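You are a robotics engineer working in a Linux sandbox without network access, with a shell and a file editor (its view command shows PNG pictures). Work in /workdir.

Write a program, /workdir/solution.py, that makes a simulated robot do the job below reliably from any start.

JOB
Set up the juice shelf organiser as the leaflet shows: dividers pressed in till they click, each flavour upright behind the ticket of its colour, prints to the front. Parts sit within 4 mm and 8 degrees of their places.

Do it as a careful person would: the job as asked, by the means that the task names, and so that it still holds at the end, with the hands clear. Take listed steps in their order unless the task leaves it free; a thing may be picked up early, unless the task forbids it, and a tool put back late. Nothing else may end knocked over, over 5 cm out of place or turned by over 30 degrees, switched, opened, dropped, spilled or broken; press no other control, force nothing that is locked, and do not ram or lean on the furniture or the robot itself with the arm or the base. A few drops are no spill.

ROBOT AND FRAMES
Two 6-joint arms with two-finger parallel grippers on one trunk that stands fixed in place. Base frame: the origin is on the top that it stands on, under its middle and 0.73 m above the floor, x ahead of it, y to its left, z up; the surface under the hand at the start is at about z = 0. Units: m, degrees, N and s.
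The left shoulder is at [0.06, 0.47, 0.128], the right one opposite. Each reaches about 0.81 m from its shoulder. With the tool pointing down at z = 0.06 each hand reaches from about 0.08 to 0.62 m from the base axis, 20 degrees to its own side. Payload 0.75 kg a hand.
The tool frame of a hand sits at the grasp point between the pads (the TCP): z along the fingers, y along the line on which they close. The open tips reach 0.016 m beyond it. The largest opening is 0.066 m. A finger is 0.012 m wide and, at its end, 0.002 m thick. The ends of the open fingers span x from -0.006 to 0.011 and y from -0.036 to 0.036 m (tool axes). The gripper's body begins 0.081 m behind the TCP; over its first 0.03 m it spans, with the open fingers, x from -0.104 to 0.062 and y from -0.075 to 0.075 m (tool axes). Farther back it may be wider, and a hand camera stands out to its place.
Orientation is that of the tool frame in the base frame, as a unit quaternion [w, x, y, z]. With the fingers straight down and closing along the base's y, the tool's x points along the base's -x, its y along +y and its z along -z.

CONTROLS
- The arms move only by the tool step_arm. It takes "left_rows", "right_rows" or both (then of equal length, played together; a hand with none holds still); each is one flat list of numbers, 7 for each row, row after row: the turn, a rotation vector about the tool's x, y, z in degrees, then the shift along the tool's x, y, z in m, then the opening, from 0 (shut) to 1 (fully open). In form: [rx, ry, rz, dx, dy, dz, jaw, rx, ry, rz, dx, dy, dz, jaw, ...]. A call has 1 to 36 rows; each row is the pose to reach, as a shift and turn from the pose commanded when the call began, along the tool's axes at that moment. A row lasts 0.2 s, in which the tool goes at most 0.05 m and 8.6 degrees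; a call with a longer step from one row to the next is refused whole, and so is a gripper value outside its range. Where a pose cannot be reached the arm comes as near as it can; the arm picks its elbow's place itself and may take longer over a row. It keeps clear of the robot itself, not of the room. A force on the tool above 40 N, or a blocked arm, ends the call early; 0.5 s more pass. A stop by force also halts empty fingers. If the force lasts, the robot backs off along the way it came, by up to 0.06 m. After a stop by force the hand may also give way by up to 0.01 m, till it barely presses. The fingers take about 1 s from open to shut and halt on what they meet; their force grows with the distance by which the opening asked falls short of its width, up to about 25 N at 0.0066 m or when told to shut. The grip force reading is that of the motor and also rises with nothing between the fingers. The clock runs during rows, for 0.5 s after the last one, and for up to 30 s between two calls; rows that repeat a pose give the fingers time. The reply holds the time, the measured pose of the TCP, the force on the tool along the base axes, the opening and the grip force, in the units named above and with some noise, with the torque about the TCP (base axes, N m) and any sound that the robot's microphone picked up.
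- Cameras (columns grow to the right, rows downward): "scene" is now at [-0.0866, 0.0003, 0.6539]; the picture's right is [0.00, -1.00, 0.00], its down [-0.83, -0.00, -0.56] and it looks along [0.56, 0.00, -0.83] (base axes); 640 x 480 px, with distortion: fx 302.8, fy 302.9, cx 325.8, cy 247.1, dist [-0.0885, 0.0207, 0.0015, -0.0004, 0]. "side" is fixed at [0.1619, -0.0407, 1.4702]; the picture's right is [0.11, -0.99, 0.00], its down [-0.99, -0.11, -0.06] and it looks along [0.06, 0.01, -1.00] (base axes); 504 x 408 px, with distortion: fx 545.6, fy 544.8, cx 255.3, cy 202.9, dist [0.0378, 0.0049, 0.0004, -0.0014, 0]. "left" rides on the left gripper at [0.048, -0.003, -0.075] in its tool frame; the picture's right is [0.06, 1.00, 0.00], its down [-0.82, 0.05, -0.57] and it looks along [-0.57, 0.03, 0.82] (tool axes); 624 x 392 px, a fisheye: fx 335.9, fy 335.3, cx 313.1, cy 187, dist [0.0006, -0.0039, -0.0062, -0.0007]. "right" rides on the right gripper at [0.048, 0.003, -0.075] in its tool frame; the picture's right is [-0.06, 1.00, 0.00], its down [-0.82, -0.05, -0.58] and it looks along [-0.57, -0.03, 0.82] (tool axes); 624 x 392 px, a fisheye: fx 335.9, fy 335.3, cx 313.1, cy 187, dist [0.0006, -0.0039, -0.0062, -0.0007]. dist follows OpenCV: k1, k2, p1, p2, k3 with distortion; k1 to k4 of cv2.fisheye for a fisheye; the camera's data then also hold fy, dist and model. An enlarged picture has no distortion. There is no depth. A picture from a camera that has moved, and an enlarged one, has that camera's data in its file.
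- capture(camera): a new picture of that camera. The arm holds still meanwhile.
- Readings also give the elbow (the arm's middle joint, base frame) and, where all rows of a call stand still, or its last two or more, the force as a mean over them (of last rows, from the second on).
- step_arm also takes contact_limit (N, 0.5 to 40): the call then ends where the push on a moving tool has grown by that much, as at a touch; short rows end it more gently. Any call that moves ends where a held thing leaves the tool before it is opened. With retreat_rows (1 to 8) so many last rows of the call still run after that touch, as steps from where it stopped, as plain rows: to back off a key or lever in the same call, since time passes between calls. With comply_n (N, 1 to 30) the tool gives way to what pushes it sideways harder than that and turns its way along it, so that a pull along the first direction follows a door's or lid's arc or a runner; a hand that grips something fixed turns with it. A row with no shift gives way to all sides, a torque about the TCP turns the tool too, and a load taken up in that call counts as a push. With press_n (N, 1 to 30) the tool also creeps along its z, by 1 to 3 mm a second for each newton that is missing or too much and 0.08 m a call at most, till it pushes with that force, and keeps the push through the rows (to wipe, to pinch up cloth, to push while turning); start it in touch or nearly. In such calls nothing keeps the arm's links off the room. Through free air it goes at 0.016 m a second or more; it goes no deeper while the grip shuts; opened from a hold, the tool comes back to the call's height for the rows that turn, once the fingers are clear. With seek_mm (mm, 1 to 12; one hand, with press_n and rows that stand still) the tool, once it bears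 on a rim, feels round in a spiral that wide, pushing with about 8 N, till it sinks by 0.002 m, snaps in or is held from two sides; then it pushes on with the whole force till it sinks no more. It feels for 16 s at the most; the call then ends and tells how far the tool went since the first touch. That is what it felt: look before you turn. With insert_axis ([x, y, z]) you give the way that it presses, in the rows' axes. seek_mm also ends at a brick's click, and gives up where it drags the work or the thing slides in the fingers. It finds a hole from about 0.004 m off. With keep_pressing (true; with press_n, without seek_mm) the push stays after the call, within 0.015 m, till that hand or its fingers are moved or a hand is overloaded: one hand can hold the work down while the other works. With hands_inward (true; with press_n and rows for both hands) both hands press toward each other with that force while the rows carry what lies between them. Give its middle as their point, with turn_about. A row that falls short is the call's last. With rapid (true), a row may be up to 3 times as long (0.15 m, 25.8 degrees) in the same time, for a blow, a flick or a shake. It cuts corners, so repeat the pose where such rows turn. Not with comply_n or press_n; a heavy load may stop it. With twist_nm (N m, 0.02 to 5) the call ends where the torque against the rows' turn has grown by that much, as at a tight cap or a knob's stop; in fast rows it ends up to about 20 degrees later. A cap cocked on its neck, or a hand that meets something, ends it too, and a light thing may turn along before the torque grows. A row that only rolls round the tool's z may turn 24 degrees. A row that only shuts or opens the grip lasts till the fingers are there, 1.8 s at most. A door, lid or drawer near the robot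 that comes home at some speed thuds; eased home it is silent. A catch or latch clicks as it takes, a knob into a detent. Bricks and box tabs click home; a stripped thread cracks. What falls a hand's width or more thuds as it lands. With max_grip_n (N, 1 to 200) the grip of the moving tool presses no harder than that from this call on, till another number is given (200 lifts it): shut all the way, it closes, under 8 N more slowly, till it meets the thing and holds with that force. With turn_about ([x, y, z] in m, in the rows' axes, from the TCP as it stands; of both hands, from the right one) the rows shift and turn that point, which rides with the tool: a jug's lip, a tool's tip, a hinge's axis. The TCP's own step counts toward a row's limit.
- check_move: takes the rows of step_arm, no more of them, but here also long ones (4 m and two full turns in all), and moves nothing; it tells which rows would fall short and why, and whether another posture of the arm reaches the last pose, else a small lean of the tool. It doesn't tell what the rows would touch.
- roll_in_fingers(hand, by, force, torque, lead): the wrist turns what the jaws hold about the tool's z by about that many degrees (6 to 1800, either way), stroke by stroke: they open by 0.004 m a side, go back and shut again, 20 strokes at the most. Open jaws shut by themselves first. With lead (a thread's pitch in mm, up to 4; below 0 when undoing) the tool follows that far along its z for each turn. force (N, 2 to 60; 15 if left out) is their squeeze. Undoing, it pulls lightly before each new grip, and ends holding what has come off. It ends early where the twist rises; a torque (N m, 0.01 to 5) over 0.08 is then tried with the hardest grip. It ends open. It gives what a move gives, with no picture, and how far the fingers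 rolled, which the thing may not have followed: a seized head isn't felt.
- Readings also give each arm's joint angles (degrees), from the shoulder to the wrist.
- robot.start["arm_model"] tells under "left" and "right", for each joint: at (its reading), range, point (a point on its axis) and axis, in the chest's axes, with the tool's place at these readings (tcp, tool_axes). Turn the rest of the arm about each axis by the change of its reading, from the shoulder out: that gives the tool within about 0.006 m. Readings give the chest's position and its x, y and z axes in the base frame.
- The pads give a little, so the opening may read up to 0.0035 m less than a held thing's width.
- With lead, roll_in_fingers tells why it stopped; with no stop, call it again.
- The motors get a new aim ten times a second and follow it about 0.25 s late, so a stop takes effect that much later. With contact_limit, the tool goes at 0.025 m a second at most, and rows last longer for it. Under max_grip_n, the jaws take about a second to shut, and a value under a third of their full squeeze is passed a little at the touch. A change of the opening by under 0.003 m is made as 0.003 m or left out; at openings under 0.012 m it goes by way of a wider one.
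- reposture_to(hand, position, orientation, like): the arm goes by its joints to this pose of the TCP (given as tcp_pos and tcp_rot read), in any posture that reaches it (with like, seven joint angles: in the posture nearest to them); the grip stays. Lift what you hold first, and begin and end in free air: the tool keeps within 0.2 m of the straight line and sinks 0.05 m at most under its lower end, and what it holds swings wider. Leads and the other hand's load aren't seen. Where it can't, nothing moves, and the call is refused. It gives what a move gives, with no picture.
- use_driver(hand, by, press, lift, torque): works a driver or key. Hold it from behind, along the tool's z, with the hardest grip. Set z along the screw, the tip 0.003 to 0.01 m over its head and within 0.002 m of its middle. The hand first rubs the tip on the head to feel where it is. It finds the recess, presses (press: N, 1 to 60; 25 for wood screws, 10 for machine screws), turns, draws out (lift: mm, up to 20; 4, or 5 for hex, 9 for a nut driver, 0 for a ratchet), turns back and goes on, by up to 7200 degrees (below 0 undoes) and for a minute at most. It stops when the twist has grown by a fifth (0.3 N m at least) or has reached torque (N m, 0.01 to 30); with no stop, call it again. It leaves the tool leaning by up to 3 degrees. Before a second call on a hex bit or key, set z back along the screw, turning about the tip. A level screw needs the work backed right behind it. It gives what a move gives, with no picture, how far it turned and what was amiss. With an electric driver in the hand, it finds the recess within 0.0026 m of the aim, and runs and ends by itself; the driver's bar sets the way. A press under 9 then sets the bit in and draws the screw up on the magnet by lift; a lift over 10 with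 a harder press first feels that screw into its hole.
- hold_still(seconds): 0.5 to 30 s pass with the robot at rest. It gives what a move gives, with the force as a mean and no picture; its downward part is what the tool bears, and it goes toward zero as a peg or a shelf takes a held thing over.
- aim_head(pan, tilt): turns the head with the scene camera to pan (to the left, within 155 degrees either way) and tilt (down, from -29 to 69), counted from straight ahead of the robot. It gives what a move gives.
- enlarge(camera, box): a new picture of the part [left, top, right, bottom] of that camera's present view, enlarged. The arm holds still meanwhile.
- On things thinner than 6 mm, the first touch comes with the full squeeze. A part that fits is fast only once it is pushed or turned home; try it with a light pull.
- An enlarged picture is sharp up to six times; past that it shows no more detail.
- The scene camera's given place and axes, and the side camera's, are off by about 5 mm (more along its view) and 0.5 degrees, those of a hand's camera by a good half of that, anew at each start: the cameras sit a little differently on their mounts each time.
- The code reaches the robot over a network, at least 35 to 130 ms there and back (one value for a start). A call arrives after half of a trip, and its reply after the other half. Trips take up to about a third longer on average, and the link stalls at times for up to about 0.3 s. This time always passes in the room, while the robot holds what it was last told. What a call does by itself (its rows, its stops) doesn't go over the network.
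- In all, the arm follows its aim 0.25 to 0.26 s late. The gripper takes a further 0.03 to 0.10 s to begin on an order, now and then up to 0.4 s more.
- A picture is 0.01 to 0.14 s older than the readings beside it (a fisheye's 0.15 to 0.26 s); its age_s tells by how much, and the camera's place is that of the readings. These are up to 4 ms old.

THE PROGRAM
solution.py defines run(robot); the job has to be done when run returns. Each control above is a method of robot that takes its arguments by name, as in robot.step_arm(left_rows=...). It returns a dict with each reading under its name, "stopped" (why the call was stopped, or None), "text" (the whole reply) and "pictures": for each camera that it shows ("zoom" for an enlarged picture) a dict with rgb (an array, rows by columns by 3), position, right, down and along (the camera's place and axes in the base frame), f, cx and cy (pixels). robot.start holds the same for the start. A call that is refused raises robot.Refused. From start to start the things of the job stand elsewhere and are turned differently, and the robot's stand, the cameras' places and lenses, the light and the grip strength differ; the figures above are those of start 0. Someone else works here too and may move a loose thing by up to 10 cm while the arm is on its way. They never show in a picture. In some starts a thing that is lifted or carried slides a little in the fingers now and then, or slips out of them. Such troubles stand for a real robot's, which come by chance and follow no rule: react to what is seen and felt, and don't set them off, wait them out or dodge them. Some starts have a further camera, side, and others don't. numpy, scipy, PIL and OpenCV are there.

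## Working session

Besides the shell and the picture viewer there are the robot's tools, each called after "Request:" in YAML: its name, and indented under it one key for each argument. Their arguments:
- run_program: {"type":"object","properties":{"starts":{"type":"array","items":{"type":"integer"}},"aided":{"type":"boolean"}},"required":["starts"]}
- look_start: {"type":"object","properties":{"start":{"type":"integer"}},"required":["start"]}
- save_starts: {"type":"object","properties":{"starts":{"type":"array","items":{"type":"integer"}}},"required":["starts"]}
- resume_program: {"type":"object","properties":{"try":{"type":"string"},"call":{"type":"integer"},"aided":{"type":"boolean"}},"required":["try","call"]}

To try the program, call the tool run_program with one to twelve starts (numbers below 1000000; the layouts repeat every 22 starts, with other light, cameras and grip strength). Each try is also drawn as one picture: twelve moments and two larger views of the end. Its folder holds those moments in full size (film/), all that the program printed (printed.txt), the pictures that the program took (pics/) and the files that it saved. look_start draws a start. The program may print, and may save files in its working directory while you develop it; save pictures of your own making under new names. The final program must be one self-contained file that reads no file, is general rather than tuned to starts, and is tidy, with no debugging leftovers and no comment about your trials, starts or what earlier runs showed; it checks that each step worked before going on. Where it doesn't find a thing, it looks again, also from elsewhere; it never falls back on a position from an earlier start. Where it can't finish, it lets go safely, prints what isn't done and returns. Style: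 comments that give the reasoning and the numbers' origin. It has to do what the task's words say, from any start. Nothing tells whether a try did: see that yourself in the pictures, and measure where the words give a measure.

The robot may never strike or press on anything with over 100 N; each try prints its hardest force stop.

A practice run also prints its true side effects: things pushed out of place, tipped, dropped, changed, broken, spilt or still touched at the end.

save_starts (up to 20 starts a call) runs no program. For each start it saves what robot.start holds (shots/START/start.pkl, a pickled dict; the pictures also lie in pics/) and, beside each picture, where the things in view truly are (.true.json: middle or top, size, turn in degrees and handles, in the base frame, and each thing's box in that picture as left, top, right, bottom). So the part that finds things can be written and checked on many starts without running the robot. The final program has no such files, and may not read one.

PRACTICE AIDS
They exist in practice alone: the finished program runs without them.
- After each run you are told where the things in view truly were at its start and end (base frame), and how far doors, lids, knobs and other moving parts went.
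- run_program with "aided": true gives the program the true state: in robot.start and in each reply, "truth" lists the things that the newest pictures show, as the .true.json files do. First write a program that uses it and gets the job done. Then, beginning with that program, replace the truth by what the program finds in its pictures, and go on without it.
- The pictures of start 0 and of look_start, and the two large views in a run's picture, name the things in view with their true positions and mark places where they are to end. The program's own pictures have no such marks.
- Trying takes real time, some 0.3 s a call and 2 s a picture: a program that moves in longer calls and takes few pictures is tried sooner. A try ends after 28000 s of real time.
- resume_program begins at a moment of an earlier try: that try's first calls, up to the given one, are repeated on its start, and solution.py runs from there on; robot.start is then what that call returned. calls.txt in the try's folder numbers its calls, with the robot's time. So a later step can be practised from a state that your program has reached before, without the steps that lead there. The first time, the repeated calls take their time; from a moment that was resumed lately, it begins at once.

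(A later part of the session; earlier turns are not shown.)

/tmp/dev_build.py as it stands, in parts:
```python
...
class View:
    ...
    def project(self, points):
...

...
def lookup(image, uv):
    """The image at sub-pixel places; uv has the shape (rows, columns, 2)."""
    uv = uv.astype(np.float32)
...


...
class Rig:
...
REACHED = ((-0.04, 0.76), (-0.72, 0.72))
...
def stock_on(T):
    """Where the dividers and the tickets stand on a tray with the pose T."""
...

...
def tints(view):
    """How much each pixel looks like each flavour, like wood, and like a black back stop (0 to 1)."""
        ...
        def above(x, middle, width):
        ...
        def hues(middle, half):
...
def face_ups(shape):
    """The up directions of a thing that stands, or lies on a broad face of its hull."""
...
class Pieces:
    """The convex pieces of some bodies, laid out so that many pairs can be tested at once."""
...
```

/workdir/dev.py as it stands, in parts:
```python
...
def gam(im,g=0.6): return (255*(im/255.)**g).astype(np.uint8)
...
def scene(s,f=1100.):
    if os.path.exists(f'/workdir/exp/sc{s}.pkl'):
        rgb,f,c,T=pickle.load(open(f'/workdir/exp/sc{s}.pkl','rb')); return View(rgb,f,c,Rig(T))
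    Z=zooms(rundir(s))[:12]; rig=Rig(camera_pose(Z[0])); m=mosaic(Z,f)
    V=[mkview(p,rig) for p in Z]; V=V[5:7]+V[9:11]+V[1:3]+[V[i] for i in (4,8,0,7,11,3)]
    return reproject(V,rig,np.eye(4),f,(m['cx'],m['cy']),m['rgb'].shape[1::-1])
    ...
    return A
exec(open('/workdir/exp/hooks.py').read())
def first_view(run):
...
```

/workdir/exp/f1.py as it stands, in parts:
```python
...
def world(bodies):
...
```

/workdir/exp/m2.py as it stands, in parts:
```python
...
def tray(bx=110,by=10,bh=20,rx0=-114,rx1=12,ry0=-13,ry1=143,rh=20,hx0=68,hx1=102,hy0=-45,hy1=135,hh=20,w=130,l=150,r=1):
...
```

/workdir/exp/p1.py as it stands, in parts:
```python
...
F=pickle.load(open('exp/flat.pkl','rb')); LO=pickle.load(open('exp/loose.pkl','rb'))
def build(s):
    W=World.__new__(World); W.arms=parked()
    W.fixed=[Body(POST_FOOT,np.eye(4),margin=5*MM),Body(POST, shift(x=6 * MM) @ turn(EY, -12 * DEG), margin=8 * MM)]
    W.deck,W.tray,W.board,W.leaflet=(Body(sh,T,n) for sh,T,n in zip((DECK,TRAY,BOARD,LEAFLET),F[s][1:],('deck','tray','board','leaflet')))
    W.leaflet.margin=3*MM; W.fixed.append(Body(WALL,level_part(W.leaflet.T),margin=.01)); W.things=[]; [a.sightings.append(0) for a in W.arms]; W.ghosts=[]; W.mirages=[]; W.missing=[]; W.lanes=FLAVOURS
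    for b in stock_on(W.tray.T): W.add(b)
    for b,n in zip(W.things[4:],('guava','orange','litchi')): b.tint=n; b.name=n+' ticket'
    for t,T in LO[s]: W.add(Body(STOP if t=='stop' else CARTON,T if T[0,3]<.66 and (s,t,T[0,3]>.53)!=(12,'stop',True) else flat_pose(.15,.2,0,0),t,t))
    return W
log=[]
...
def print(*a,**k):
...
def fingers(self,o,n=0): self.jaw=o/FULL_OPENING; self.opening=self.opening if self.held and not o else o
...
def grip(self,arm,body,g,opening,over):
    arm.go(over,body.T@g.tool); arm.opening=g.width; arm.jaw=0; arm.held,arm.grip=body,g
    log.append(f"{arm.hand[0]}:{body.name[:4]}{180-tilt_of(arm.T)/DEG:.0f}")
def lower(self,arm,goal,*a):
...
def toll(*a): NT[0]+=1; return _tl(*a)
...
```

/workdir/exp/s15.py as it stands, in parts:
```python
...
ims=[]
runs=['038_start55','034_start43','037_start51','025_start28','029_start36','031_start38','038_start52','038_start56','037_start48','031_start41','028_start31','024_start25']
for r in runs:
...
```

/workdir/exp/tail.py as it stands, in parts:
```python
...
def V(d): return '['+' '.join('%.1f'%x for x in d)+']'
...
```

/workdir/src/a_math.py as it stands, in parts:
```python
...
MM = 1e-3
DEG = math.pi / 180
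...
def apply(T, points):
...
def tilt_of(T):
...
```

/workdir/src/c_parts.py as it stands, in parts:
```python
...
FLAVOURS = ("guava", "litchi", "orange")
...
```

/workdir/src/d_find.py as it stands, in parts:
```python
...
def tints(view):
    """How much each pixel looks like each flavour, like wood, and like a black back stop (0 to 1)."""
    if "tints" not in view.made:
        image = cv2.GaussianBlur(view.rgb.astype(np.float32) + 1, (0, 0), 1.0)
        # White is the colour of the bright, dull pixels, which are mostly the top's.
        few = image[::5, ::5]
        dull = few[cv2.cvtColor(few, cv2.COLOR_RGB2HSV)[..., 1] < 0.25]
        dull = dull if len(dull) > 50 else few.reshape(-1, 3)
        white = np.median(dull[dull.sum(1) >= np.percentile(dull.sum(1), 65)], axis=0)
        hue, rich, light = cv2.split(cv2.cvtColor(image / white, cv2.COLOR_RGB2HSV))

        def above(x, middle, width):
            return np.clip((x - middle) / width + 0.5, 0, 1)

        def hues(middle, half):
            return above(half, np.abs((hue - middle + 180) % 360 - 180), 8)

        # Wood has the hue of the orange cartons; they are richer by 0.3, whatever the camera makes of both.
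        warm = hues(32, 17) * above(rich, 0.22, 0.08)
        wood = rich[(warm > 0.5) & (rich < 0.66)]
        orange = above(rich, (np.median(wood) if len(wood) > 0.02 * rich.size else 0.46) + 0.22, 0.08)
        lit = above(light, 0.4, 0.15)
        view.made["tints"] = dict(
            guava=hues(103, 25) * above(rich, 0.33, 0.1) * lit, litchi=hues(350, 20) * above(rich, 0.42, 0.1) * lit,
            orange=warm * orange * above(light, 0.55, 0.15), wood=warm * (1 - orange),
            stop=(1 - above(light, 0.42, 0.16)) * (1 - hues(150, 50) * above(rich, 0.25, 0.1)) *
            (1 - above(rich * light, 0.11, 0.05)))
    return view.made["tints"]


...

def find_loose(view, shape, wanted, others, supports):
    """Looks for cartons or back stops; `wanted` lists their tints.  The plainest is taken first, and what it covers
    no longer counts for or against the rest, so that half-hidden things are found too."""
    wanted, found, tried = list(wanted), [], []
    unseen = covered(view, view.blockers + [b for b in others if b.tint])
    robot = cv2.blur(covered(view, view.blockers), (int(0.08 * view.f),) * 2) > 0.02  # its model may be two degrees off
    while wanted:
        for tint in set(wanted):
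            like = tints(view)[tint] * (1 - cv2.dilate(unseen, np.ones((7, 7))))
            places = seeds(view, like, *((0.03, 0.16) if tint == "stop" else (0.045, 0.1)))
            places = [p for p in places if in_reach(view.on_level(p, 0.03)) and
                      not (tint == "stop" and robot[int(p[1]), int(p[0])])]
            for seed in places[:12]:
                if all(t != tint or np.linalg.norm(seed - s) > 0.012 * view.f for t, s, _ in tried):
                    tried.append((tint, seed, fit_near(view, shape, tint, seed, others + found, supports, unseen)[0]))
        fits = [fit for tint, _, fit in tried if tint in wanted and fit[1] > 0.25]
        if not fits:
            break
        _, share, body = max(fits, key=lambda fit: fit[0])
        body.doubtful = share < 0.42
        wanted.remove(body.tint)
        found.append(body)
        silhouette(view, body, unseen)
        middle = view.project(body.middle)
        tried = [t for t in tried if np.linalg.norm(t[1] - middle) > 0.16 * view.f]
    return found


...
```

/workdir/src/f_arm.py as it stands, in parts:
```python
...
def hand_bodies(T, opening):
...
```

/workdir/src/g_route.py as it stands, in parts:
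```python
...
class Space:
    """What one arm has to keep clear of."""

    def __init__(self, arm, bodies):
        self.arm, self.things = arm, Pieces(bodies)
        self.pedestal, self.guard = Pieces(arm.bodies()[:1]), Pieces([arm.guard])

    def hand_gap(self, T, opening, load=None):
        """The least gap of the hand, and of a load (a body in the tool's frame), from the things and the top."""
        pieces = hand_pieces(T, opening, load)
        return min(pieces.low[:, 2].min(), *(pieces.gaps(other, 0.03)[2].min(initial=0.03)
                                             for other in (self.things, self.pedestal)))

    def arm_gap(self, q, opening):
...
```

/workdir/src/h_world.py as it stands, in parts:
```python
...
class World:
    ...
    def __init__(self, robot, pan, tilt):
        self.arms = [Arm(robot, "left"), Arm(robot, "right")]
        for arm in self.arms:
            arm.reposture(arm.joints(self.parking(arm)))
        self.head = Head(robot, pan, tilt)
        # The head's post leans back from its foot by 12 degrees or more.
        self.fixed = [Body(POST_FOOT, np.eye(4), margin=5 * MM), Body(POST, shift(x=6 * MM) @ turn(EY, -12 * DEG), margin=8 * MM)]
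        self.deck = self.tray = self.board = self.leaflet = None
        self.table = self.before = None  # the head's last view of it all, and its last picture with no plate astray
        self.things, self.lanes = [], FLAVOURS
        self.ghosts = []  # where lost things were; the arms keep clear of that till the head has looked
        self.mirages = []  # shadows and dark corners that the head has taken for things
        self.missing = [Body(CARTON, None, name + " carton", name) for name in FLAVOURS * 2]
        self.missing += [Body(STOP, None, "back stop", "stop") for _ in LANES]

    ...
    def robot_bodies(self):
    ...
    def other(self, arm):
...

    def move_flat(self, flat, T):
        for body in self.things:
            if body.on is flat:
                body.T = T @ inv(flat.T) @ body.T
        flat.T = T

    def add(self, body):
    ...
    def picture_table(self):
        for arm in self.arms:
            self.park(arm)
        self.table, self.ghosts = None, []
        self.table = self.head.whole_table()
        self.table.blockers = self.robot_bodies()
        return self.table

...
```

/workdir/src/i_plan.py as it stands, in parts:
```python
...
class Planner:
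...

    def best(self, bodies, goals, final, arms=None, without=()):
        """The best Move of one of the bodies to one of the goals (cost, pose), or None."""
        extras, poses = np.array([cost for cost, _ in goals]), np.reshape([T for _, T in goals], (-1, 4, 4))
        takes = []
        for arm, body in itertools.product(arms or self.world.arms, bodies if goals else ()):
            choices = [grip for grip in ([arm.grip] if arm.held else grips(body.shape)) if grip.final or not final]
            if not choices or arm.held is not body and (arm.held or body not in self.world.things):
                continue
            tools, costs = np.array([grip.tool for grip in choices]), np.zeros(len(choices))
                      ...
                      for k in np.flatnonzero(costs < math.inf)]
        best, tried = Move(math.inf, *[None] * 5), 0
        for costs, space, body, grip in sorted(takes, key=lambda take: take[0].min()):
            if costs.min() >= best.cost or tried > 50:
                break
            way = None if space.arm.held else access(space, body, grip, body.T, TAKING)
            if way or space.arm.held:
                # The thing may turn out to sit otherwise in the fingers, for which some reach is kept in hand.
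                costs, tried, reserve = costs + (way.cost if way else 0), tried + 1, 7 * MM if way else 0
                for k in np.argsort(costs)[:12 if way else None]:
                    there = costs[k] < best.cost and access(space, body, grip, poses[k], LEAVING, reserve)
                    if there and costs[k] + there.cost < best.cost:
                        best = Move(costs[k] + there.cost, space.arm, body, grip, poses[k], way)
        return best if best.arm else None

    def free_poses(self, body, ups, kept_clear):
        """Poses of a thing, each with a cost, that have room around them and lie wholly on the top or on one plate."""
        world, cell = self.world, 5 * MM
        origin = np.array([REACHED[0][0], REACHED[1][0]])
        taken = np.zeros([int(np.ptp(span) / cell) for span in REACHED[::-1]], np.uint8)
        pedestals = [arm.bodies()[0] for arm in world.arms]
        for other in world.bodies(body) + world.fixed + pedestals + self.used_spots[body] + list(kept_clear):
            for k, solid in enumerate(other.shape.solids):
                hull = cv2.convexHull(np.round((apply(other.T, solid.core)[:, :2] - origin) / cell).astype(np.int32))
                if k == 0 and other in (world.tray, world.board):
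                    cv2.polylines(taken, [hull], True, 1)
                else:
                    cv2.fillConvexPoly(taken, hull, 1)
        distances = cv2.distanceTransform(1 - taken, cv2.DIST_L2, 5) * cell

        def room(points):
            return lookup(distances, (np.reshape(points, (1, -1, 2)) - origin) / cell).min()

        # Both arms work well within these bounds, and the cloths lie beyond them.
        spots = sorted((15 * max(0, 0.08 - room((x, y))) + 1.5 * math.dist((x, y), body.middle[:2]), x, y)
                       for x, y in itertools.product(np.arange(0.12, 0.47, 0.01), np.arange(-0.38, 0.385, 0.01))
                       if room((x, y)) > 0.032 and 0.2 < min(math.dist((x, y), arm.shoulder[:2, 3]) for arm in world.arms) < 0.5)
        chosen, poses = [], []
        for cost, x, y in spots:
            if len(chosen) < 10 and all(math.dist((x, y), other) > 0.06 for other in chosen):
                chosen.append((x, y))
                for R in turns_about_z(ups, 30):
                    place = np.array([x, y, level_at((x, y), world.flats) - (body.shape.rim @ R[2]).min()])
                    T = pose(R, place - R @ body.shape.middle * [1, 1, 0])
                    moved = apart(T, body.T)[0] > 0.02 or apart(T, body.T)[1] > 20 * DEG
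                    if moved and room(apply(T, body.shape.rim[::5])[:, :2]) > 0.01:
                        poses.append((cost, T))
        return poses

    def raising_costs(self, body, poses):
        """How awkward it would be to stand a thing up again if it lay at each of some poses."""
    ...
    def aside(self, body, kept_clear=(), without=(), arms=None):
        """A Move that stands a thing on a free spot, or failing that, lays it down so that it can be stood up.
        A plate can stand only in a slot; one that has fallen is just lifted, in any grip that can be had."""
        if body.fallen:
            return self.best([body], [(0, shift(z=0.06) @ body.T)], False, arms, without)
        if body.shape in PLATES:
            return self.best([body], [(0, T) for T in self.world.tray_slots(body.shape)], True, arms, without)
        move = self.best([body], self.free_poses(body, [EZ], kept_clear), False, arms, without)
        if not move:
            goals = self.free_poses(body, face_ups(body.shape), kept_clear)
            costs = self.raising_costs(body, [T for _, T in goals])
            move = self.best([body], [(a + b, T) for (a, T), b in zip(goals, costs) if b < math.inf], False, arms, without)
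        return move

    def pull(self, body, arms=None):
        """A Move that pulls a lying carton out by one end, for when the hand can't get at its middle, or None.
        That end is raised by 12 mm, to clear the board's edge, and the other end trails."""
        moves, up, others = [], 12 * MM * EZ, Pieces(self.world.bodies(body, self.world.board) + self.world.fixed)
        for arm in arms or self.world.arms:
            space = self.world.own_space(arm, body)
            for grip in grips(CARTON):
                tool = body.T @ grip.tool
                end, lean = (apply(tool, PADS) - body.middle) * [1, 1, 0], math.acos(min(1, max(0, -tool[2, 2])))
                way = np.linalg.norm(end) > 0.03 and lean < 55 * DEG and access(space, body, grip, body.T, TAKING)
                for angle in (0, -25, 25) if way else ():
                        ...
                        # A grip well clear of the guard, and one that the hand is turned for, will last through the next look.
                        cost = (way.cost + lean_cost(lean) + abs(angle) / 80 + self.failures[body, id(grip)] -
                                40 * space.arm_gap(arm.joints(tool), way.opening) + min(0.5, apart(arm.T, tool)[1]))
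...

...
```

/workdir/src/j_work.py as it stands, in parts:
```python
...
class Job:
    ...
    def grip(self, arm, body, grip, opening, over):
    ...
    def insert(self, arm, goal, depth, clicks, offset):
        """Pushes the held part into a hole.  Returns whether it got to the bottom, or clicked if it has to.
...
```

View /workdir/v/a.jpg

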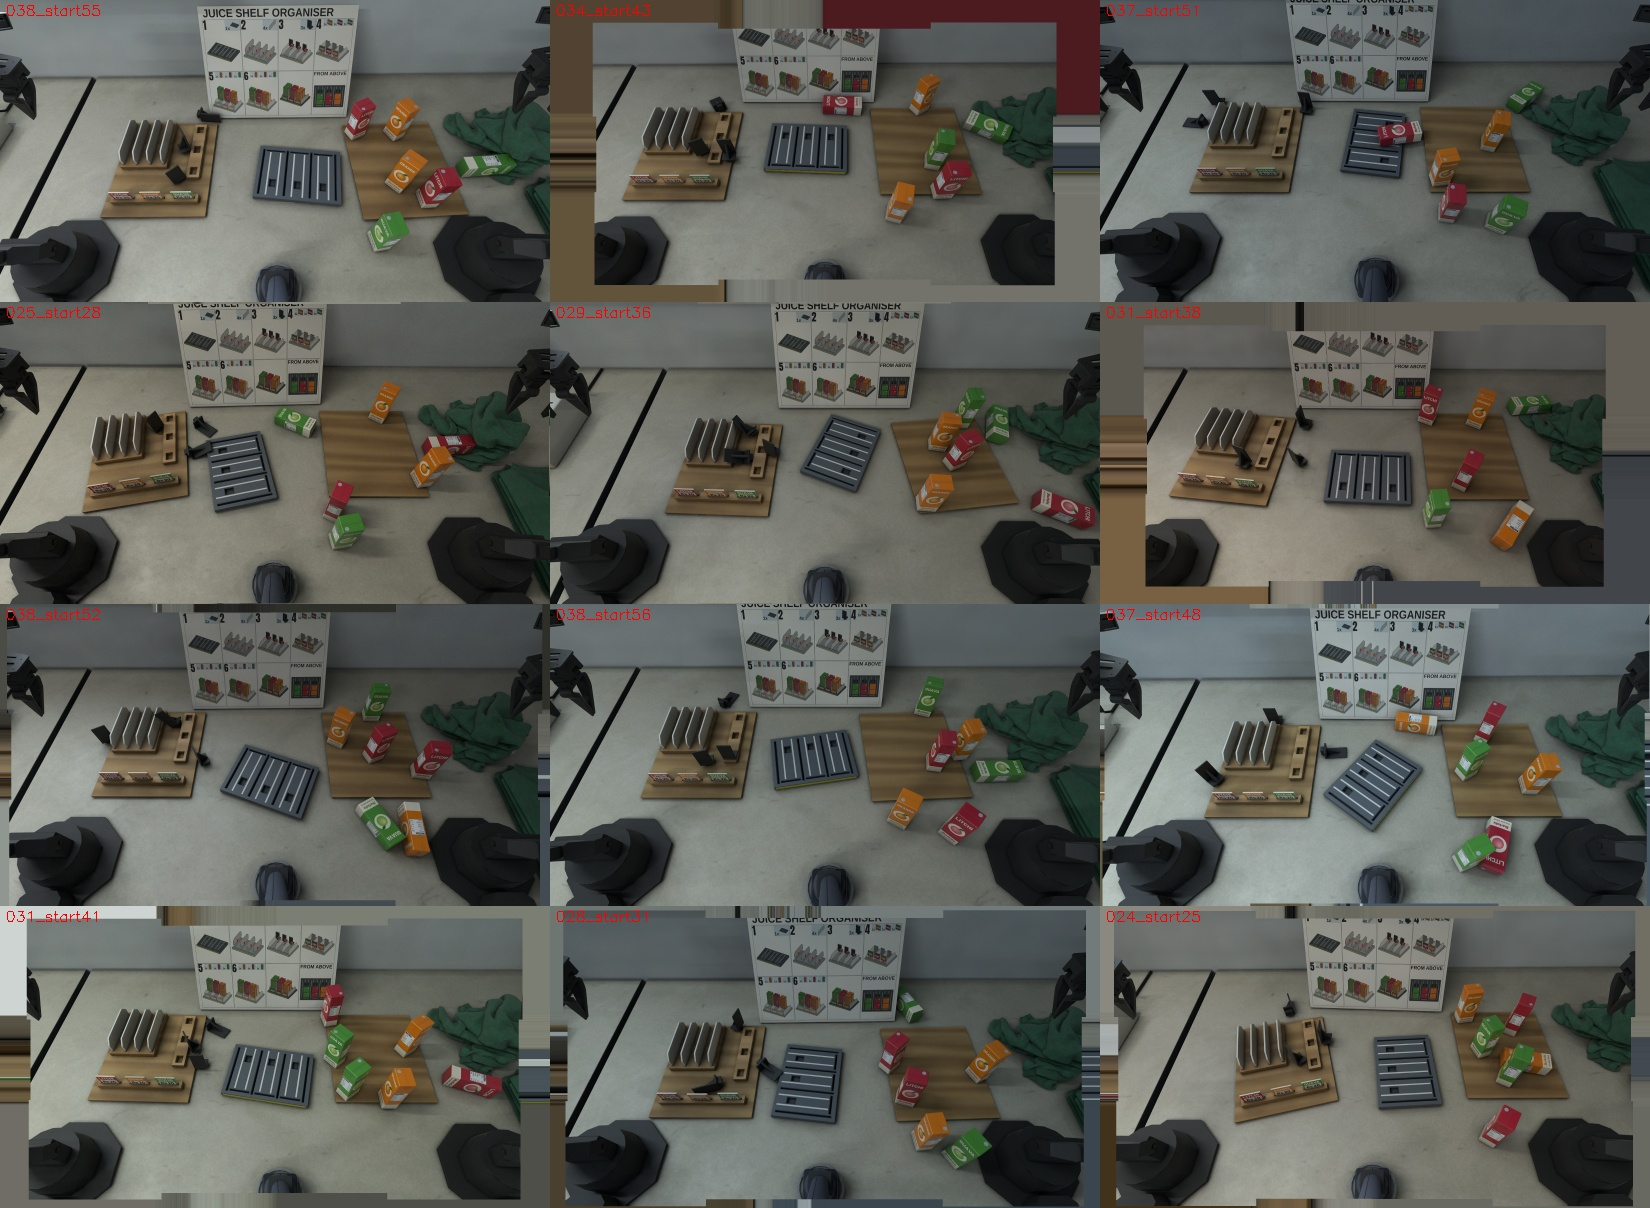

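```bash
cd /workdir && cp -r src src_bak_038 && sed -n 1,48p src/d_find.py | sed -n '11,48p'; sed -n 195,203p src/b_vision.py; grep -n "REACHED" src/*.py | head; sed -n '/^def hand_bodies/,/^$/p' src/*.py; sed -n 63,123p src/c_parts.py
```

```text
def reproject(views, rig, mount, f, centre, size):
    """One view made of several that were taken from the same point."""
    rgb = np.zeros((size[1], size[0], 3), np.uint8)
    out = View(rgb, f, centre, rig, mount, views[0].blockers)
    covered = np.zeros(rgb.shape[:2], bool)
    for view in views:
        K, K_out = (np.array([[v.f, 0, v.centre[0]], [0, v.f, v.centre[1]], [0, 0, 1]]) for v in (view, out))
        H = K_out @ out.T[:3, :3].T @ view.T[:3, :3] @ np.linalg.inv(K)
        source = cv2.GaussianBlur(view.rgb, (0, 0), 0.4 * view.f / f) if view.f > 1.5 * f else view.rgb
        part = cv2.warpPerspective(source, H, tuple(size), borderMode=cv2.BORDER_REPLICATE)
        inside = cv2.warpPerspective(np.ones(view.rgb.shape[:2], np.uint8), H, tuple(size), flags=cv2.INTER_NEAREST) > 0
        both = inside & covered
        if both.sum() > 500:
            # The camera brightens dark parts of its view; the overlap tells by how much.
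            part = cv2.convertScaleAbs(part, alpha=rgb[both].mean() / max(1.0, part[both].mean()))
        fresh = inside if covered.any() else np.ones_like(inside)
        rgb[fresh] = part[fresh]
        covered |= inside
    return out


def top_view(view, pixel, z):
    """The view turned to look straight down; what lies at the height z then keeps its size wherever it is."""
    eye = view.T[:3, 3]
    down = pose(np.array([-EY, -EX, -EZ]).T, eye)
    centre = ((REACHED[1][1] - eye[1]) / pixel, (REACHED[0][1] - eye[0]) / pixel)
    size = [int(np.ptp(span) / pixel) for span in REACHED[::-1]]
    return reproject([view], view.rig, inv(view.rig.T) @ down, (eye[2] - z) / pixel, centre, size)


# The part of the top that the arms can work on, with room for the leaflet behind it: x and y.
REACHED = ((-0.04, 0.76), (-0.72, 0.72))


def in_reach(point):
    return all(low < x < high for x, (low, high) in zip(point, REACHED))


def lookup(image, uv):
    """The image at sub-pixel places; uv has the shape (rows, columns, 2)."""
    uv = uv.astype(np.float32)
    return cv2.remap(image, uv[..., 0], uv[..., 1], cv2.INTER_LINEAR, borderMode=cv2.BORDER_REPLICATE)


# ------------------------------------------------------------------ fitting shapes to pictures


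src/d_find.py:36:    centre = ((REACHED[1][1] - eye[1]) / pixel, (REACHED[0][1] - eye[0]) / pixel)
src/d_find.py:37:    size = [int(np.ptp(span) / pixel) for span in REACHED[::-1]]
src/d_find.py:42:REACHED = ((-0.04, 0.76), (-0.72, 0.72))
src/d_find.py:46:    return all(low < x < high for x, (low, high) in zip(point, REACHED))
src/d_find.py:58:    left, right = (int((REACHED[1][1] - y) / pixel) for y in span[::-1])
src/i_plan.py:172:        origin = np.array([REACHED[0][0], REACHED[1][0]])
src/i_plan.py:173:        taken = np.zeros([int(np.ptp(span) / cell) for span in REACHED[::-1]], np.uint8)
def hand_bodies(T, opening):
    fingers = [Body(FINGERS[side], T @ shift(y=side * opening / 2)) for side in (-1, 1)]
    return fingers + [Body(PALM, T, margin=3 * MM)]

def finger_shape(side):
    """One finger of a shut hand, in the tool's frame: the wedge of the last 50 mm, the loop and the carriage."""
    def piece(*levels):
        return Solid(np.array([(x, side * y, z) for z, xs, ys in levels for x in xs for y in ys]) * MM)

    wedge = ((16, (-1.4, 8.5), (-0.1, 1.4)), (-34, (-20.6, 18.5), (5.1, 23.8)))
    shape = Shape([piece(*wedge), piece(wedge[1], (-50, (-27, 28), (6.5, 27.5)), (-62, (-26, 28), (7, 27.5))),
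                   piece((-62, (-20, 20), (7, 27)), (-82, (-20, 20), (7, 27)))])
    # Only the wedge's straight edges are exact enough to measure by.
    shape.samples = shape.samples[(shape.samples[:, 16] == 0) & (shape.samples[:, 2] > -33 * MM)]
    return shape


def plate_across_y(half_thickness, outline):
    return Solid(np.array([(x, y, z) for x, z in outline for y in (-half_thickness, half_thickness)]) * MM)


DECK, TRAY, CARTON, CARTON_MARKS = deck_shape(), tray_shape(), carton_shape(), carton_marks()
BOARD = Shape([block(-130, 130, -150, 150, 0, 8)], crisp=True)
WOOD_PATCH = Shape(BOARD.solids, shade=1)
DIVIDER = Shape([prism(2, [(-69.5, 0.5), (69.5, 0.5), (69.5, 35.8), (53.8, 51.5), (-53.8, 51.5), (-69.5, 35.8)], 0.5)],
                fewest=12)
TICKET = Shape([block(-25, 25, -2, 2, 0, 46, 0.5)], fewest=12)
# Points on a ticket's front, and how much of its colour each has: none in the price's panel, half among the name's letters.
TICKET_PRINT = np.array([(x * MM, -2 * MM, z * MM, rich) for x in range(-18, 19, 3)
                         for z, rich in ((4, 1), (7, 1), (10, 1), (16, 0), (21, 0), (26, 0), (30.5, 1), (36, 0.5), (39, 0.5))])
PLATES = (DIVIDER, TICKET)
STOCKED = tray_shape([Solid(part.solids[0].core + np.array([x, y, 8]) * MM, 0.5 * MM)
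                      for part, xs, y in ((DIVIDER, RACK_SLOTS, 65), (TICKET, BAR_SLOTS, -105)) for x in xs])
STOP = Shape([block(-18, 18, -14, -10, 10.5, 72.5, 1), block(-18, 18, -14, 14, 10.5, 15.5, 1),
              block(-8, 8, -11, 11, 0, 12, 1), prism(3, [(-11, 14), (12.3, 14), (12.3, 15.5), (-11, 55)], 0.7)],
             shade=-1)
# An A3 sheet; its dark rectangle is the view from above, with the lanes' colours in it.
LEAFLET = Shape([block(-210, 210, 0, 3, 0, 297)], frame_lines((150.5, 0, 65), (45.5, 0, 0), (0, 0, 32.5), -1) +
                [line for x in (-150, 50) for line in frame_lines((x, 0, 74), (50.3, 0, 0), (0, 0, 65.5))] +
                frame_lines((150, 0, 74), (50.3, 0, 0), (0, 0, 65.5))[::2])
LEAFLET_LEAN = 30 * DEG
FINGERS = {side: finger_shape(side) for side in (-1, 1)}
# The rail, the body, the hand camera on its stalk, and the housing opposite on its bracket.
PALM = Shape([block(-28, 22, -75, 75, -106, -80), block(-40, 30, -23, 23, -140, -86),
              plate_across_y(9, [(40, -85), (51, -74), (62, -85), (51, -96), (22, -93), (22, -85)]),
              plate_across_y(23, [(-76, -143), (-61, -118), (-101, -95), (-118, -123)]),
              block(-72, -38, -15, 15, -138, -113)])


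def column(radius, z0, z1):
    """An upright eight-sided block, in millimetres."""
    angles = np.radians(22.5 + 45 * np.arange(8))
    return Solid(np.array([(1.083 * radius * math.cos(a), 1.083 * radius * math.sin(a), z)
                           for a in angles for z in (z0, z1)]) * MM)


# The rest of the robot, a little larger than it looks in the scene camera.
WRIST = Shape([column(38, -228, -140)])
FOREARM = Shape([block(-32, 32, -36, 36, -28, 275)])
UPPER_ARM = Shape([block(-28, 28, -38, 38, -25, 325), block(-28, 92, -38, 38, 268, 332)])
PEDESTAL = Shape([column(103, 0, 12), column(72, 0, 84), column(54, 84, 158), block(-200, -60, -58, 58, 0, 76)])
# The robot's controller keeps each hand out of this dome over the arm's base, as check_move tells.
GUARD = Shape([column(110, 0, 90), Solid(np.vstack([column(110, 0, 90).core[1::2], 0.23 * EZ]))])
POST_FOOT, POST = Shape([column(53, 0, 45)]), Shape([column(22, 0, 600)])
WALL = Shape([block(-1000, 1000, 185, 300, 0, 900)])  # from the leaflet's foot
```

```bash
cd /workdir && cat > exp/e46.py <<'E'
import sys; sys.path.insert(0,'/workdir/exp'); from ed import *
sub('d_find','''like wood, and like a black back stop (0 to 1)."""''','''like wood, like the dark green cloths, and like a black back stop (0 to 1)."""''')
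sub('d_find','''wood=warm * (1 - orange),
''','''wood=warm * (1 - orange),
            cloth=hues(155, 22) * above(rich, 0.27, 0.1),
''')
sub('d_find','''def find_loose(view,''','''def cloth_heights(view):
    """How high a cloth may lie on each cell of the top: as far up as it is seen behind that, but no higher than
    8 cm, which a crumpled one comes to, and no steeper than 45 degrees from its edge."""
    seen = cv2.morphologyEx(cv2.blur(tints(view)["cloth"], (7, 7)), cv2.MORPH_OPEN, np.ones((11, 11)))
    x, y = np.meshgrid(*(np.arange(*span, CELL) for span in REACHED))
    levels = [lookup(seen, view.project(np.dstack([x, y, np.full_like(x, z)]))) > 0.5 for z in np.arange(0, 0.08, CELL)]
    return CELL * np.minimum(np.cumprod(levels, axis=0).sum(0), cv2.distanceTransform(np.uint8(levels[0]), cv2.DIST_L2, 5))


def find_loose(view,''')
sub('d_find','''REACHED = ((-0.04, 0.76), (-0.72, 0.72))


def in_reach''','''REACHED = ((-0.04, 0.76), (-0.72, 0.72))
CELL = 5 * MM  # of the maps of that part


def cells_at(points):
    return (np.reshape(points, (1, -1, np.shape(points)[-1]))[..., :2] - np.min(REACHED, axis=1)) / CELL


def in_reach''')
E
python3 exp/e46.py && cat > exp/s16.py <<'E'
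from dev import *
ims=[]
runs=['038_start55','034_start43','037_start51','025_start28','029_start36','031_start38','038_start52','038_start56','031_start41']
for r in runs:
    v=first_view(r); H=cloth_heights(v)
    x,y=np.meshgrid(*(np.arange(*s,0.001) for s in REACHED))
    im=gam(lookup(v.rgb,v.project(np.dstack([x,y,0*x]))))[:,:,::-1].copy()
    h=cv2.resize(H.astype(np.float32),im.shape[1::-1],interpolation=cv2.INTER_LINEAR)
    for z,c in ((.004,(255,255,255)),(.03,(0,255,255)),(.06,(0,0,255))):
        cv2.drawContours(im,cv2.findContours(np.uint8(h>z),cv2.RETR_LIST,cv2.CHAIN_APPROX_NONE)[0],-1,c,1)
    print(r,'elsewhere',(H[int((0.72-.4)/CELL):]>0).sum())
    im=im.transpose(1,0,2)[::-1,::-1][120:620,940:].copy(); cv2.putText(im,r,(5,15),0,.5,(0,0,255)); ims.append(cv2.resize(im,None,fx=.75,fy=.75,interpolation=cv2.INTER_AREA))
cv2.imwrite('/workdir/v/a.jpg',np.vstack([np.hstack(ims[k:k+3]) for k in range(0,9,3)]))
E
./py exp/s16.py
```

```text
038_start55 elsewhere 0
034_start43 elsewhere 0
037_start51 elsewhere 0
025_start28 elsewhere 0
029_start36 elsewhere 0
031_start38 elsewhere 0
038_start52 elsewhere 0
038_start56 elsewhere 0
031_start41 elsewhere 0
```

View /workdir/v/a.jpg

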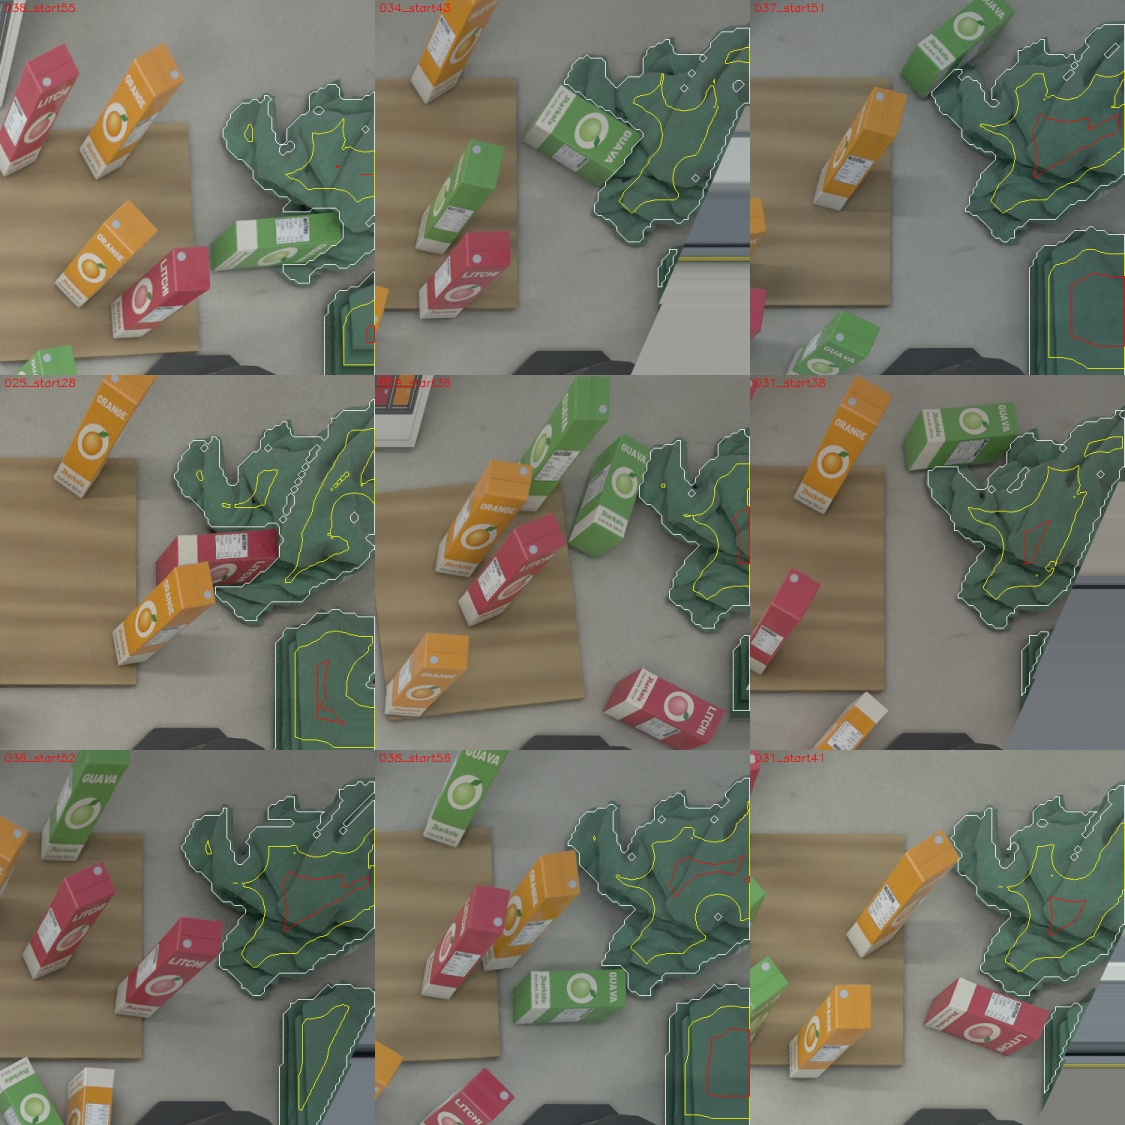

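```bash
cd /workdir && cat > exp/e47.py <<'E'
import sys; sys.path.insert(0,'/workdir/exp'); from ed import *
cut('d_find','def cloth_heights','def find_loose','''def cloth_heights(view):
    """How high a cloth may lie on each cell of the top: as far up as it is seen behind that, but no higher than
    8 cm, which a crumpled one comes to, and no steeper than 2 in 1 from its edge."""
    seen = cv2.morphologyEx(cv2.blur(tints(view)["cloth"], (7, 7)), cv2.MORPH_OPEN, np.ones((11, 11)))
    seen = cv2.morphologyEx(seen, cv2.MORPH_CLOSE, np.ones((21, 21)))  # its folds are too dark to show a colour
    x, y = np.meshgrid(*(np.arange(*span, CELL) for span in REACHED))
    levels = [lookup(seen, view.project(np.dstack([x, y, np.full_like(x, z)]))) > 0.5 for z in np.arange(0, 0.08, CELL)]
    return CELL * np.minimum(np.cumprod(levels, axis=0).sum(0), 2 * cv2.distanceTransform(np.uint8(levels[0]), cv2.DIST_L2, 5))


''')
sub('h_world','''        self.things, self.lanes = [], FLAVOURS
''','''        self.things, self.lanes, self.cloth = [], FLAVOURS, None
''')
sub('h_world','''        self.table.blockers = self.robot_bodies()
''','''        self.table.blockers, self.cloth = self.robot_bodies(), cloth_heights(self.table)
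''')
sub('h_world','''    def move_flat(self, flat, T):''','''    def depth_in_cloth(self, bodies):
        points = np.vstack([apply(body.T, body.shape.rim) for body in bodies])
        return max(0, (lookup(self.cloth, cells_at(points)) - points[:, 2]).max())

    def move_flat(self, flat, T):''')
sub('g_route','''    """What one arm has to keep clear of."""

    def __init__(self, arm, bodies):
        self.arm, self.things = arm, Pieces(bodies)
''','''    """What one arm has to keep clear of."""

    def __init__(self, arm, bodies):
        self.arm, self.things = arm, Pieces(bodies)
''')
sub('i_plan','''                costs, tried, reserve = costs + (way.cost if way else 0), tried + 1, 7 * MM if way else 0
''','''                costs, tried, reserve = costs + (self.toll(body, grip, way) if way else 0), tried + 1, 7 * MM if way else 0
''')
sub('i_plan','''    def best(self, bodies''','''    def toll(self, body, grip, way):
        """The cost of getting to a thing.  A cloth gives way to the hand, but may then get between the fingers."""
        return way.cost + 100 * self.world.depth_in_cloth(hand_bodies(body.T @ grip.tool, way.opening))

    def best(self, bodies''')
sub('i_plan','''                        cost = (way.cost + lean_cost''','''                        cost = (self.toll(body, grip, way) + lean_cost''')
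sub('i_plan','''        world, cell = self.world, 5 * MM
        origin = np.array([REACHED[0][0], REACHED[1][0]])
        taken = np.zeros([int(np.ptp(span) / cell) for span in REACHED[::-1]], np.uint8)
''','''        world, taken = self.world, np.uint8(self.world.cloth > 0)
''')
sub('i_plan','''np.round((apply(other.T, solid.core)[:, :2] - origin) / cell).astype(np.int32))''','''np.round(cells_at(apply(other.T, solid.core))).astype(np.int32))''')
sub('i_plan','''cv2.DIST_L2, 5) * cell''','''cv2.DIST_L2, 5) * CELL''')
sub('i_plan','''lookup(distances, (np.reshape(points, (1, -1, 2)) - origin) / cell).min()''','''lookup(distances, cells_at(points)).min()''')
sub('i_plan','''room(apply(T, body.shape.rim[::5])[:, :2])''','''room(apply(T, body.shape.rim[::5]))''')
sub('i_plan','''# Both arms work well within these bounds, and the cloths lie beyond them.''','''# Both arms work well within these bounds.''')
sub('i_plan','''        if not move:
            goals = self.free_poses(body, face_ups(body.shape), kept_clear)
            costs = self.raising_costs(body, [T for _, T in goals])
            move = self.best([body], [(a + b, T) for (a, T), b in zip(goals, costs) if b < math.inf], False, arms, without)
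        return move
''','''        if move and (not move.access or self.toll(body, move.grip, move.access) < 1.2):  # as tight as it gets without a cloth
            return move
        goals = self.free_poses(body, face_ups(body.shape), kept_clear)
        costs = self.raising_costs(body, [T for _, T in goals])
        laid = self.best([body], [(a + b, T) for (a, T), b in zip(goals, costs) if b < math.inf], False, arms, without)
        return min(filter(None, (move, laid)), key=lambda move: move.cost, default=None)
''')
E
python3 exp/e47.py && grep -n "tilt\|guava\|TAKE\|take" runs/038_start55/log.txt | grep -i guava | head -8; ls runs/038_start55/snap | tr '\n' ' '; cat exp/p2.py | head -30
```

```text
1:16 5 first deck [282.4 -58.5] 84 tray [312.3 307.4] missing [] ('guava', 'litchi', 'orange') ['guava', 'orange', 'litchi']
152:365 803  look_at guava ticket [0.3 -0.2 0.3 0.0 -0.1 0.1] share 0.73
153:366 803 grip left guava ticket [207.7 231.1 31.3] at [0.0 0.0 32.0] w 4 lean 0 open 22
156:375 825  in_hand guava ticket [-0.1 -0.2 0.1 -0.3 0.6 0.1] share 0.46 views 1 open 2.8 [-64.1 -85.7 56.8] TRUE [-64.4 -85.7 58.0] yaw 0 tilt 1
159:380 840  lower guava ticket True [307.3 41.7 4.0] lean 1 [0.5 -0.7 -0.9 0.2 0.4 -0.1] [-65.3 -66.7 26.1] TRUE [-65.7 -66.5 27.0] yaw 0 tilt 0
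162:384 844  check guava ticket True 0.0 mm 0.0 deg [-66.0 -66.0 27.0] TRUE [-65.7 -66.5 27.0] yaw 0 tilt 0
190:433 965  look_at guava carton [1.5 -0.3 -1.1 0.0 -0.6 -0.1] share 0.84
191:434 965 grip right guava carton [105.1 -239.9 58.5] at [0.0 0.0 99.0] w 46 lean 10 open 64
104.pkl 149.pkl 171.pkl 198.pkl 231.pkl 246.pkl 273.pkl 300.pkl 333.pkl 363.pkl 384.pkl 407.pkl 429.pkl 45.pkl 465.pkl 513.pkl 552.pkl 568.pkl 582.pkl 588.pkl 601.pkl 616.pkl 630.pkl 646.pkl 660.pkl 671.pkl 685.pkl 697.pkl 70.pkl 711.pkl 721.pkl 735.pkl 745.pkl 759.pkl 771.pkl # offline dry run of picking up fallen plates: ./py exp/p2.py
src=open('exp/p1.py').read(); exec(src[:src.index('for s in map(int')])
rng=np.random.default_rng(1)
class H:
    rig=Rig(shift(-.087,0,.654))
    def picture(s,*a): return H()
def rd(v,t,o):
    m=shift(*TICKET.middle); t.T=t.T@m@turn(EY,Q*math.pi/2)@inv(m); t.unread=False; log.append(f'read{Q}')
dev.read_ticket=rd; dev.best_of=lambda *a,**k:1
_ho=Planner.handover
def ho(s,*a):
    t=time.time(); m=_ho(s,*a); log.append('HO(%s)'%(m and '%.1f %s'%(m.cost,(apply(m.grip.tool,PADS)/MM).round().astype(int)))); return m
Planner.handover=ho
for s in (2,17,16):
  for k in (1,3,7,8,9):
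    B,b=undump(f'exp/fallen{s}_{k}.pkl',None)
    if not b.fallen: continue
    for Q in ((0,1,2,3) if b.unread and k==8 or (s,k)==(16,7) else (0,)):
        B,b=undump(f'exp/fallen{s}_{k}.pkl',None)
        log.clear(); t0=time.time(); W=build(s); W.head=H(); W.deck,W.tray,W.board,W.leaflet=B[:4]
        W.things=[x for x in B[4:] if x is b or not x.fallen]
        J=Job(W)
        for seat in J.seats: seat.part=next((x for x in W.things if seat.suits(x) and seat.holds(W.deck,x)),None)
        seat=next(x for x in J.to_do() if x.suits(b))
        W.things=[x for x in W.things if x is b or not(seat.suits(x) and x.on is W.tray)]
        try:
            for _ in range(8):
                if not seat.part: J.fill(seat)
        except (Trouble,StopIteration,RuntimeError) as e: log.append(repr(e))
        print(s,k,bool(seat.part),'%.0fs'%(time.time()-t0),'tilt %.0f'%(tilt_of(undump(f'exp/fallen{s}_{k}.pkl',None)[1].T)/DEG),' '.join(l for l in log if l[0]!='['),flush=True)
```

```bash
cd /workdir && python3 - <<'E'
p='exp/p1.py'; s=open(p).read()
s=s.replace("    for b in stock_on(W.tray.T): W.add(b)\n","    V=scene(s); V.rig.T=F[s][0]; W.cloth=cloth_heights(V)\n    for b in stock_on(W.tray.T): W.add(b)\n")
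s=s.replace("""    log.append(f"{arm.hand[0]}:{body.name[:4]}{180-tilt_of(arm.T)/DEG:.0f}")""","""    d=self.world.depth_in_cloth(hand_bodies(arm.T,opening))/MM; log.append(f"{arm.hand[0]}:{body.name[:4]}{180-tilt_of(arm.T)/DEG:.0f}"+(f'(CLOTH{d:.0f})' if d>0 else ''))""")
open(p,'w').write(s)
p='exp/hooks.py'; s=open(p).read()
s=s.replace("    return o\ndef overlay","    w=getattr(o,'world',None)\n    if w is not None and not hasattr(w,'cloth'): w.cloth=cloth_heights(w.table) if w.table else np.zeros((288,160))\n    return o\ndef overlay")
open(p,'w').write(s)
E
(./py exp/p1.py 11 21 7 6 > /tmp/a.txt &  ./py exp/p1.py 14 16 12 19 > /tmp/b.txt; wait); grep -v routes /tmp/a.txt /tmp/b.txt | cut -d: -f2- | cut -c1-600
```

```text
11 left 0 23s deck 180 y 0 tray 0.30 l:deck0 [fill392 stop 0.50,0.20] l:stop10>10* l:stop40>50 [fill392 guav 0.29,-0.56] r:guav45>40*
21 left 0 25s deck -180 y 0 tray 0.38 l:deck0 [fill392 stop 0.55,0.34] l:stop31>60* [fill392 guav 0.43,-0.48] r:guav28>60* [fill392 litc 0.52,-0.06] r:litc21>20* [fill392 litc 0.43,-0.23] r:litc50>40*
7 left 0 23s deck 180 y -0 tray 0.35 [brin410 litc 0.39,-0.07] l:litc39>50* r:deck0 [fill392 stop 0.46,0.55] l:stop30>60* [fill392 guav 0.54,-0.49] r:guav20>70*
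6 left 0 23s deck 0 y 40 tray 0.39 l:deck0 l:stop51>40 [fill392 guav 0.46,-0.06] r:guav10>10* [fill392 guav 0.44,-0.22] r:guav50>40* [fill392 litc 0.37,-0.49] r:litc46>40*
14 left 0 26s deck 180 y -0 tray 0.27 r:deck0 [make358 stop 0.34,0.23] l:stop21>50* [make358 stop 0.45,0.23] l:stop32>30* [fill392 guav 0.47,-0.51] r:guav31>60* [fill392 litc 0.20,-0.59] r:litc39>50*
16 left 0 19s deck 180 y -0 tray 0.38 r:deck0 [fill392 guav 0.54,-0.50] r:guav40(CLOTH1)>50* [fill392 oran 0.14,-0.34] r:oran69>20*
12 left 0 16s deck 180 y 0 tray 0.37 l:deck0 [fill392 guav 0.31,-0.44] r:guav49>40*
19 left 0 19s deck 180 y -0 tray 0.36 r:deck0 [fill392 stop 0.47,0.19] l:stop31>60* [fill392 litc 0.28,-0.49] r:litc39>50*
```

```bash
cd /workdir && python3 - <<'E'
import sys; sys.path.insert(0,'/workdir/exp'); from ed import *
sub('d_find','''np.ones((21, 21)))  # its folds are too dark to show a colour''','''np.ones((101, 101)))  # over dark folds, and behind a carton that lies on it''')
E
./py exp/s16.py >/dev/null; (./py exp/p1.py 11 21 7 6 > /tmp/a.txt &  ./py exp/p1.py 14 16 12 19 > /tmp/b.txt; wait); grep -v routes /tmp/a.txt /tmp/b.txt | cut -d: -f2- | cut -c1-600
```

```text
11 left 0 24s deck 180 y 0 tray 0.30 l:deck0 [fill392 stop 0.50,0.20] l:stop10>10* l:stop40>50 [fill392 guav 0.29,-0.56] r:guav25>60*
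21 left 0 25s deck -180 y 0 tray 0.38 l:deck0 [fill392 stop 0.55,0.34] l:stop31>60* [fill392 guav 0.43,-0.48] r:guav28>60* [fill392 litc 0.52,-0.06] r:litc21>20* [fill392 litc 0.43,-0.23] r:litc50>40*
7 left 0 24s deck 180 y -0 tray 0.35 [brin410 litc 0.39,-0.07] l:litc39>50* r:deck0 [fill392 stop 0.46,0.55] l:stop30>60* [fill392 guav 0.54,-0.49] r:guav20>70*
6 left 0 27s deck 0 y 40 tray 0.39 l:deck0 l:stop51>40 [fill392 guav 0.46,-0.06] r:guav10>10* [fill392 guav 0.44,-0.22] r:guav50>40* [fill392 litc 0.37,-0.49] r:litc26>60*
14 left 0 26s deck 180 y -0 tray 0.27 r:deck0 [make358 stop 0.34,0.23] l:stop21>50* [make358 stop 0.45,0.23] l:stop32>30* [fill392 guav 0.47,-0.51] r:guav31>60* [fill392 litc 0.20,-0.59] r:litc39>50*
16 left 0 19s deck 180 y -0 tray 0.38 r:deck0 [fill392 guav 0.54,-0.50] r:guav20(CLOTH0)>70* [fill392 oran 0.14,-0.34] r:oran69>20*
12 left 0 17s deck 180 y 0 tray 0.37 l:deck0 [fill392 guav 0.31,-0.44] r:guav49>40*
19 left 0 21s deck 180 y -0 tray 0.36 r:deck0 [fill392 stop 0.47,0.19] l:stop31>60* [fill392 litc 0.28,-0.49] r:litc39>50*
```

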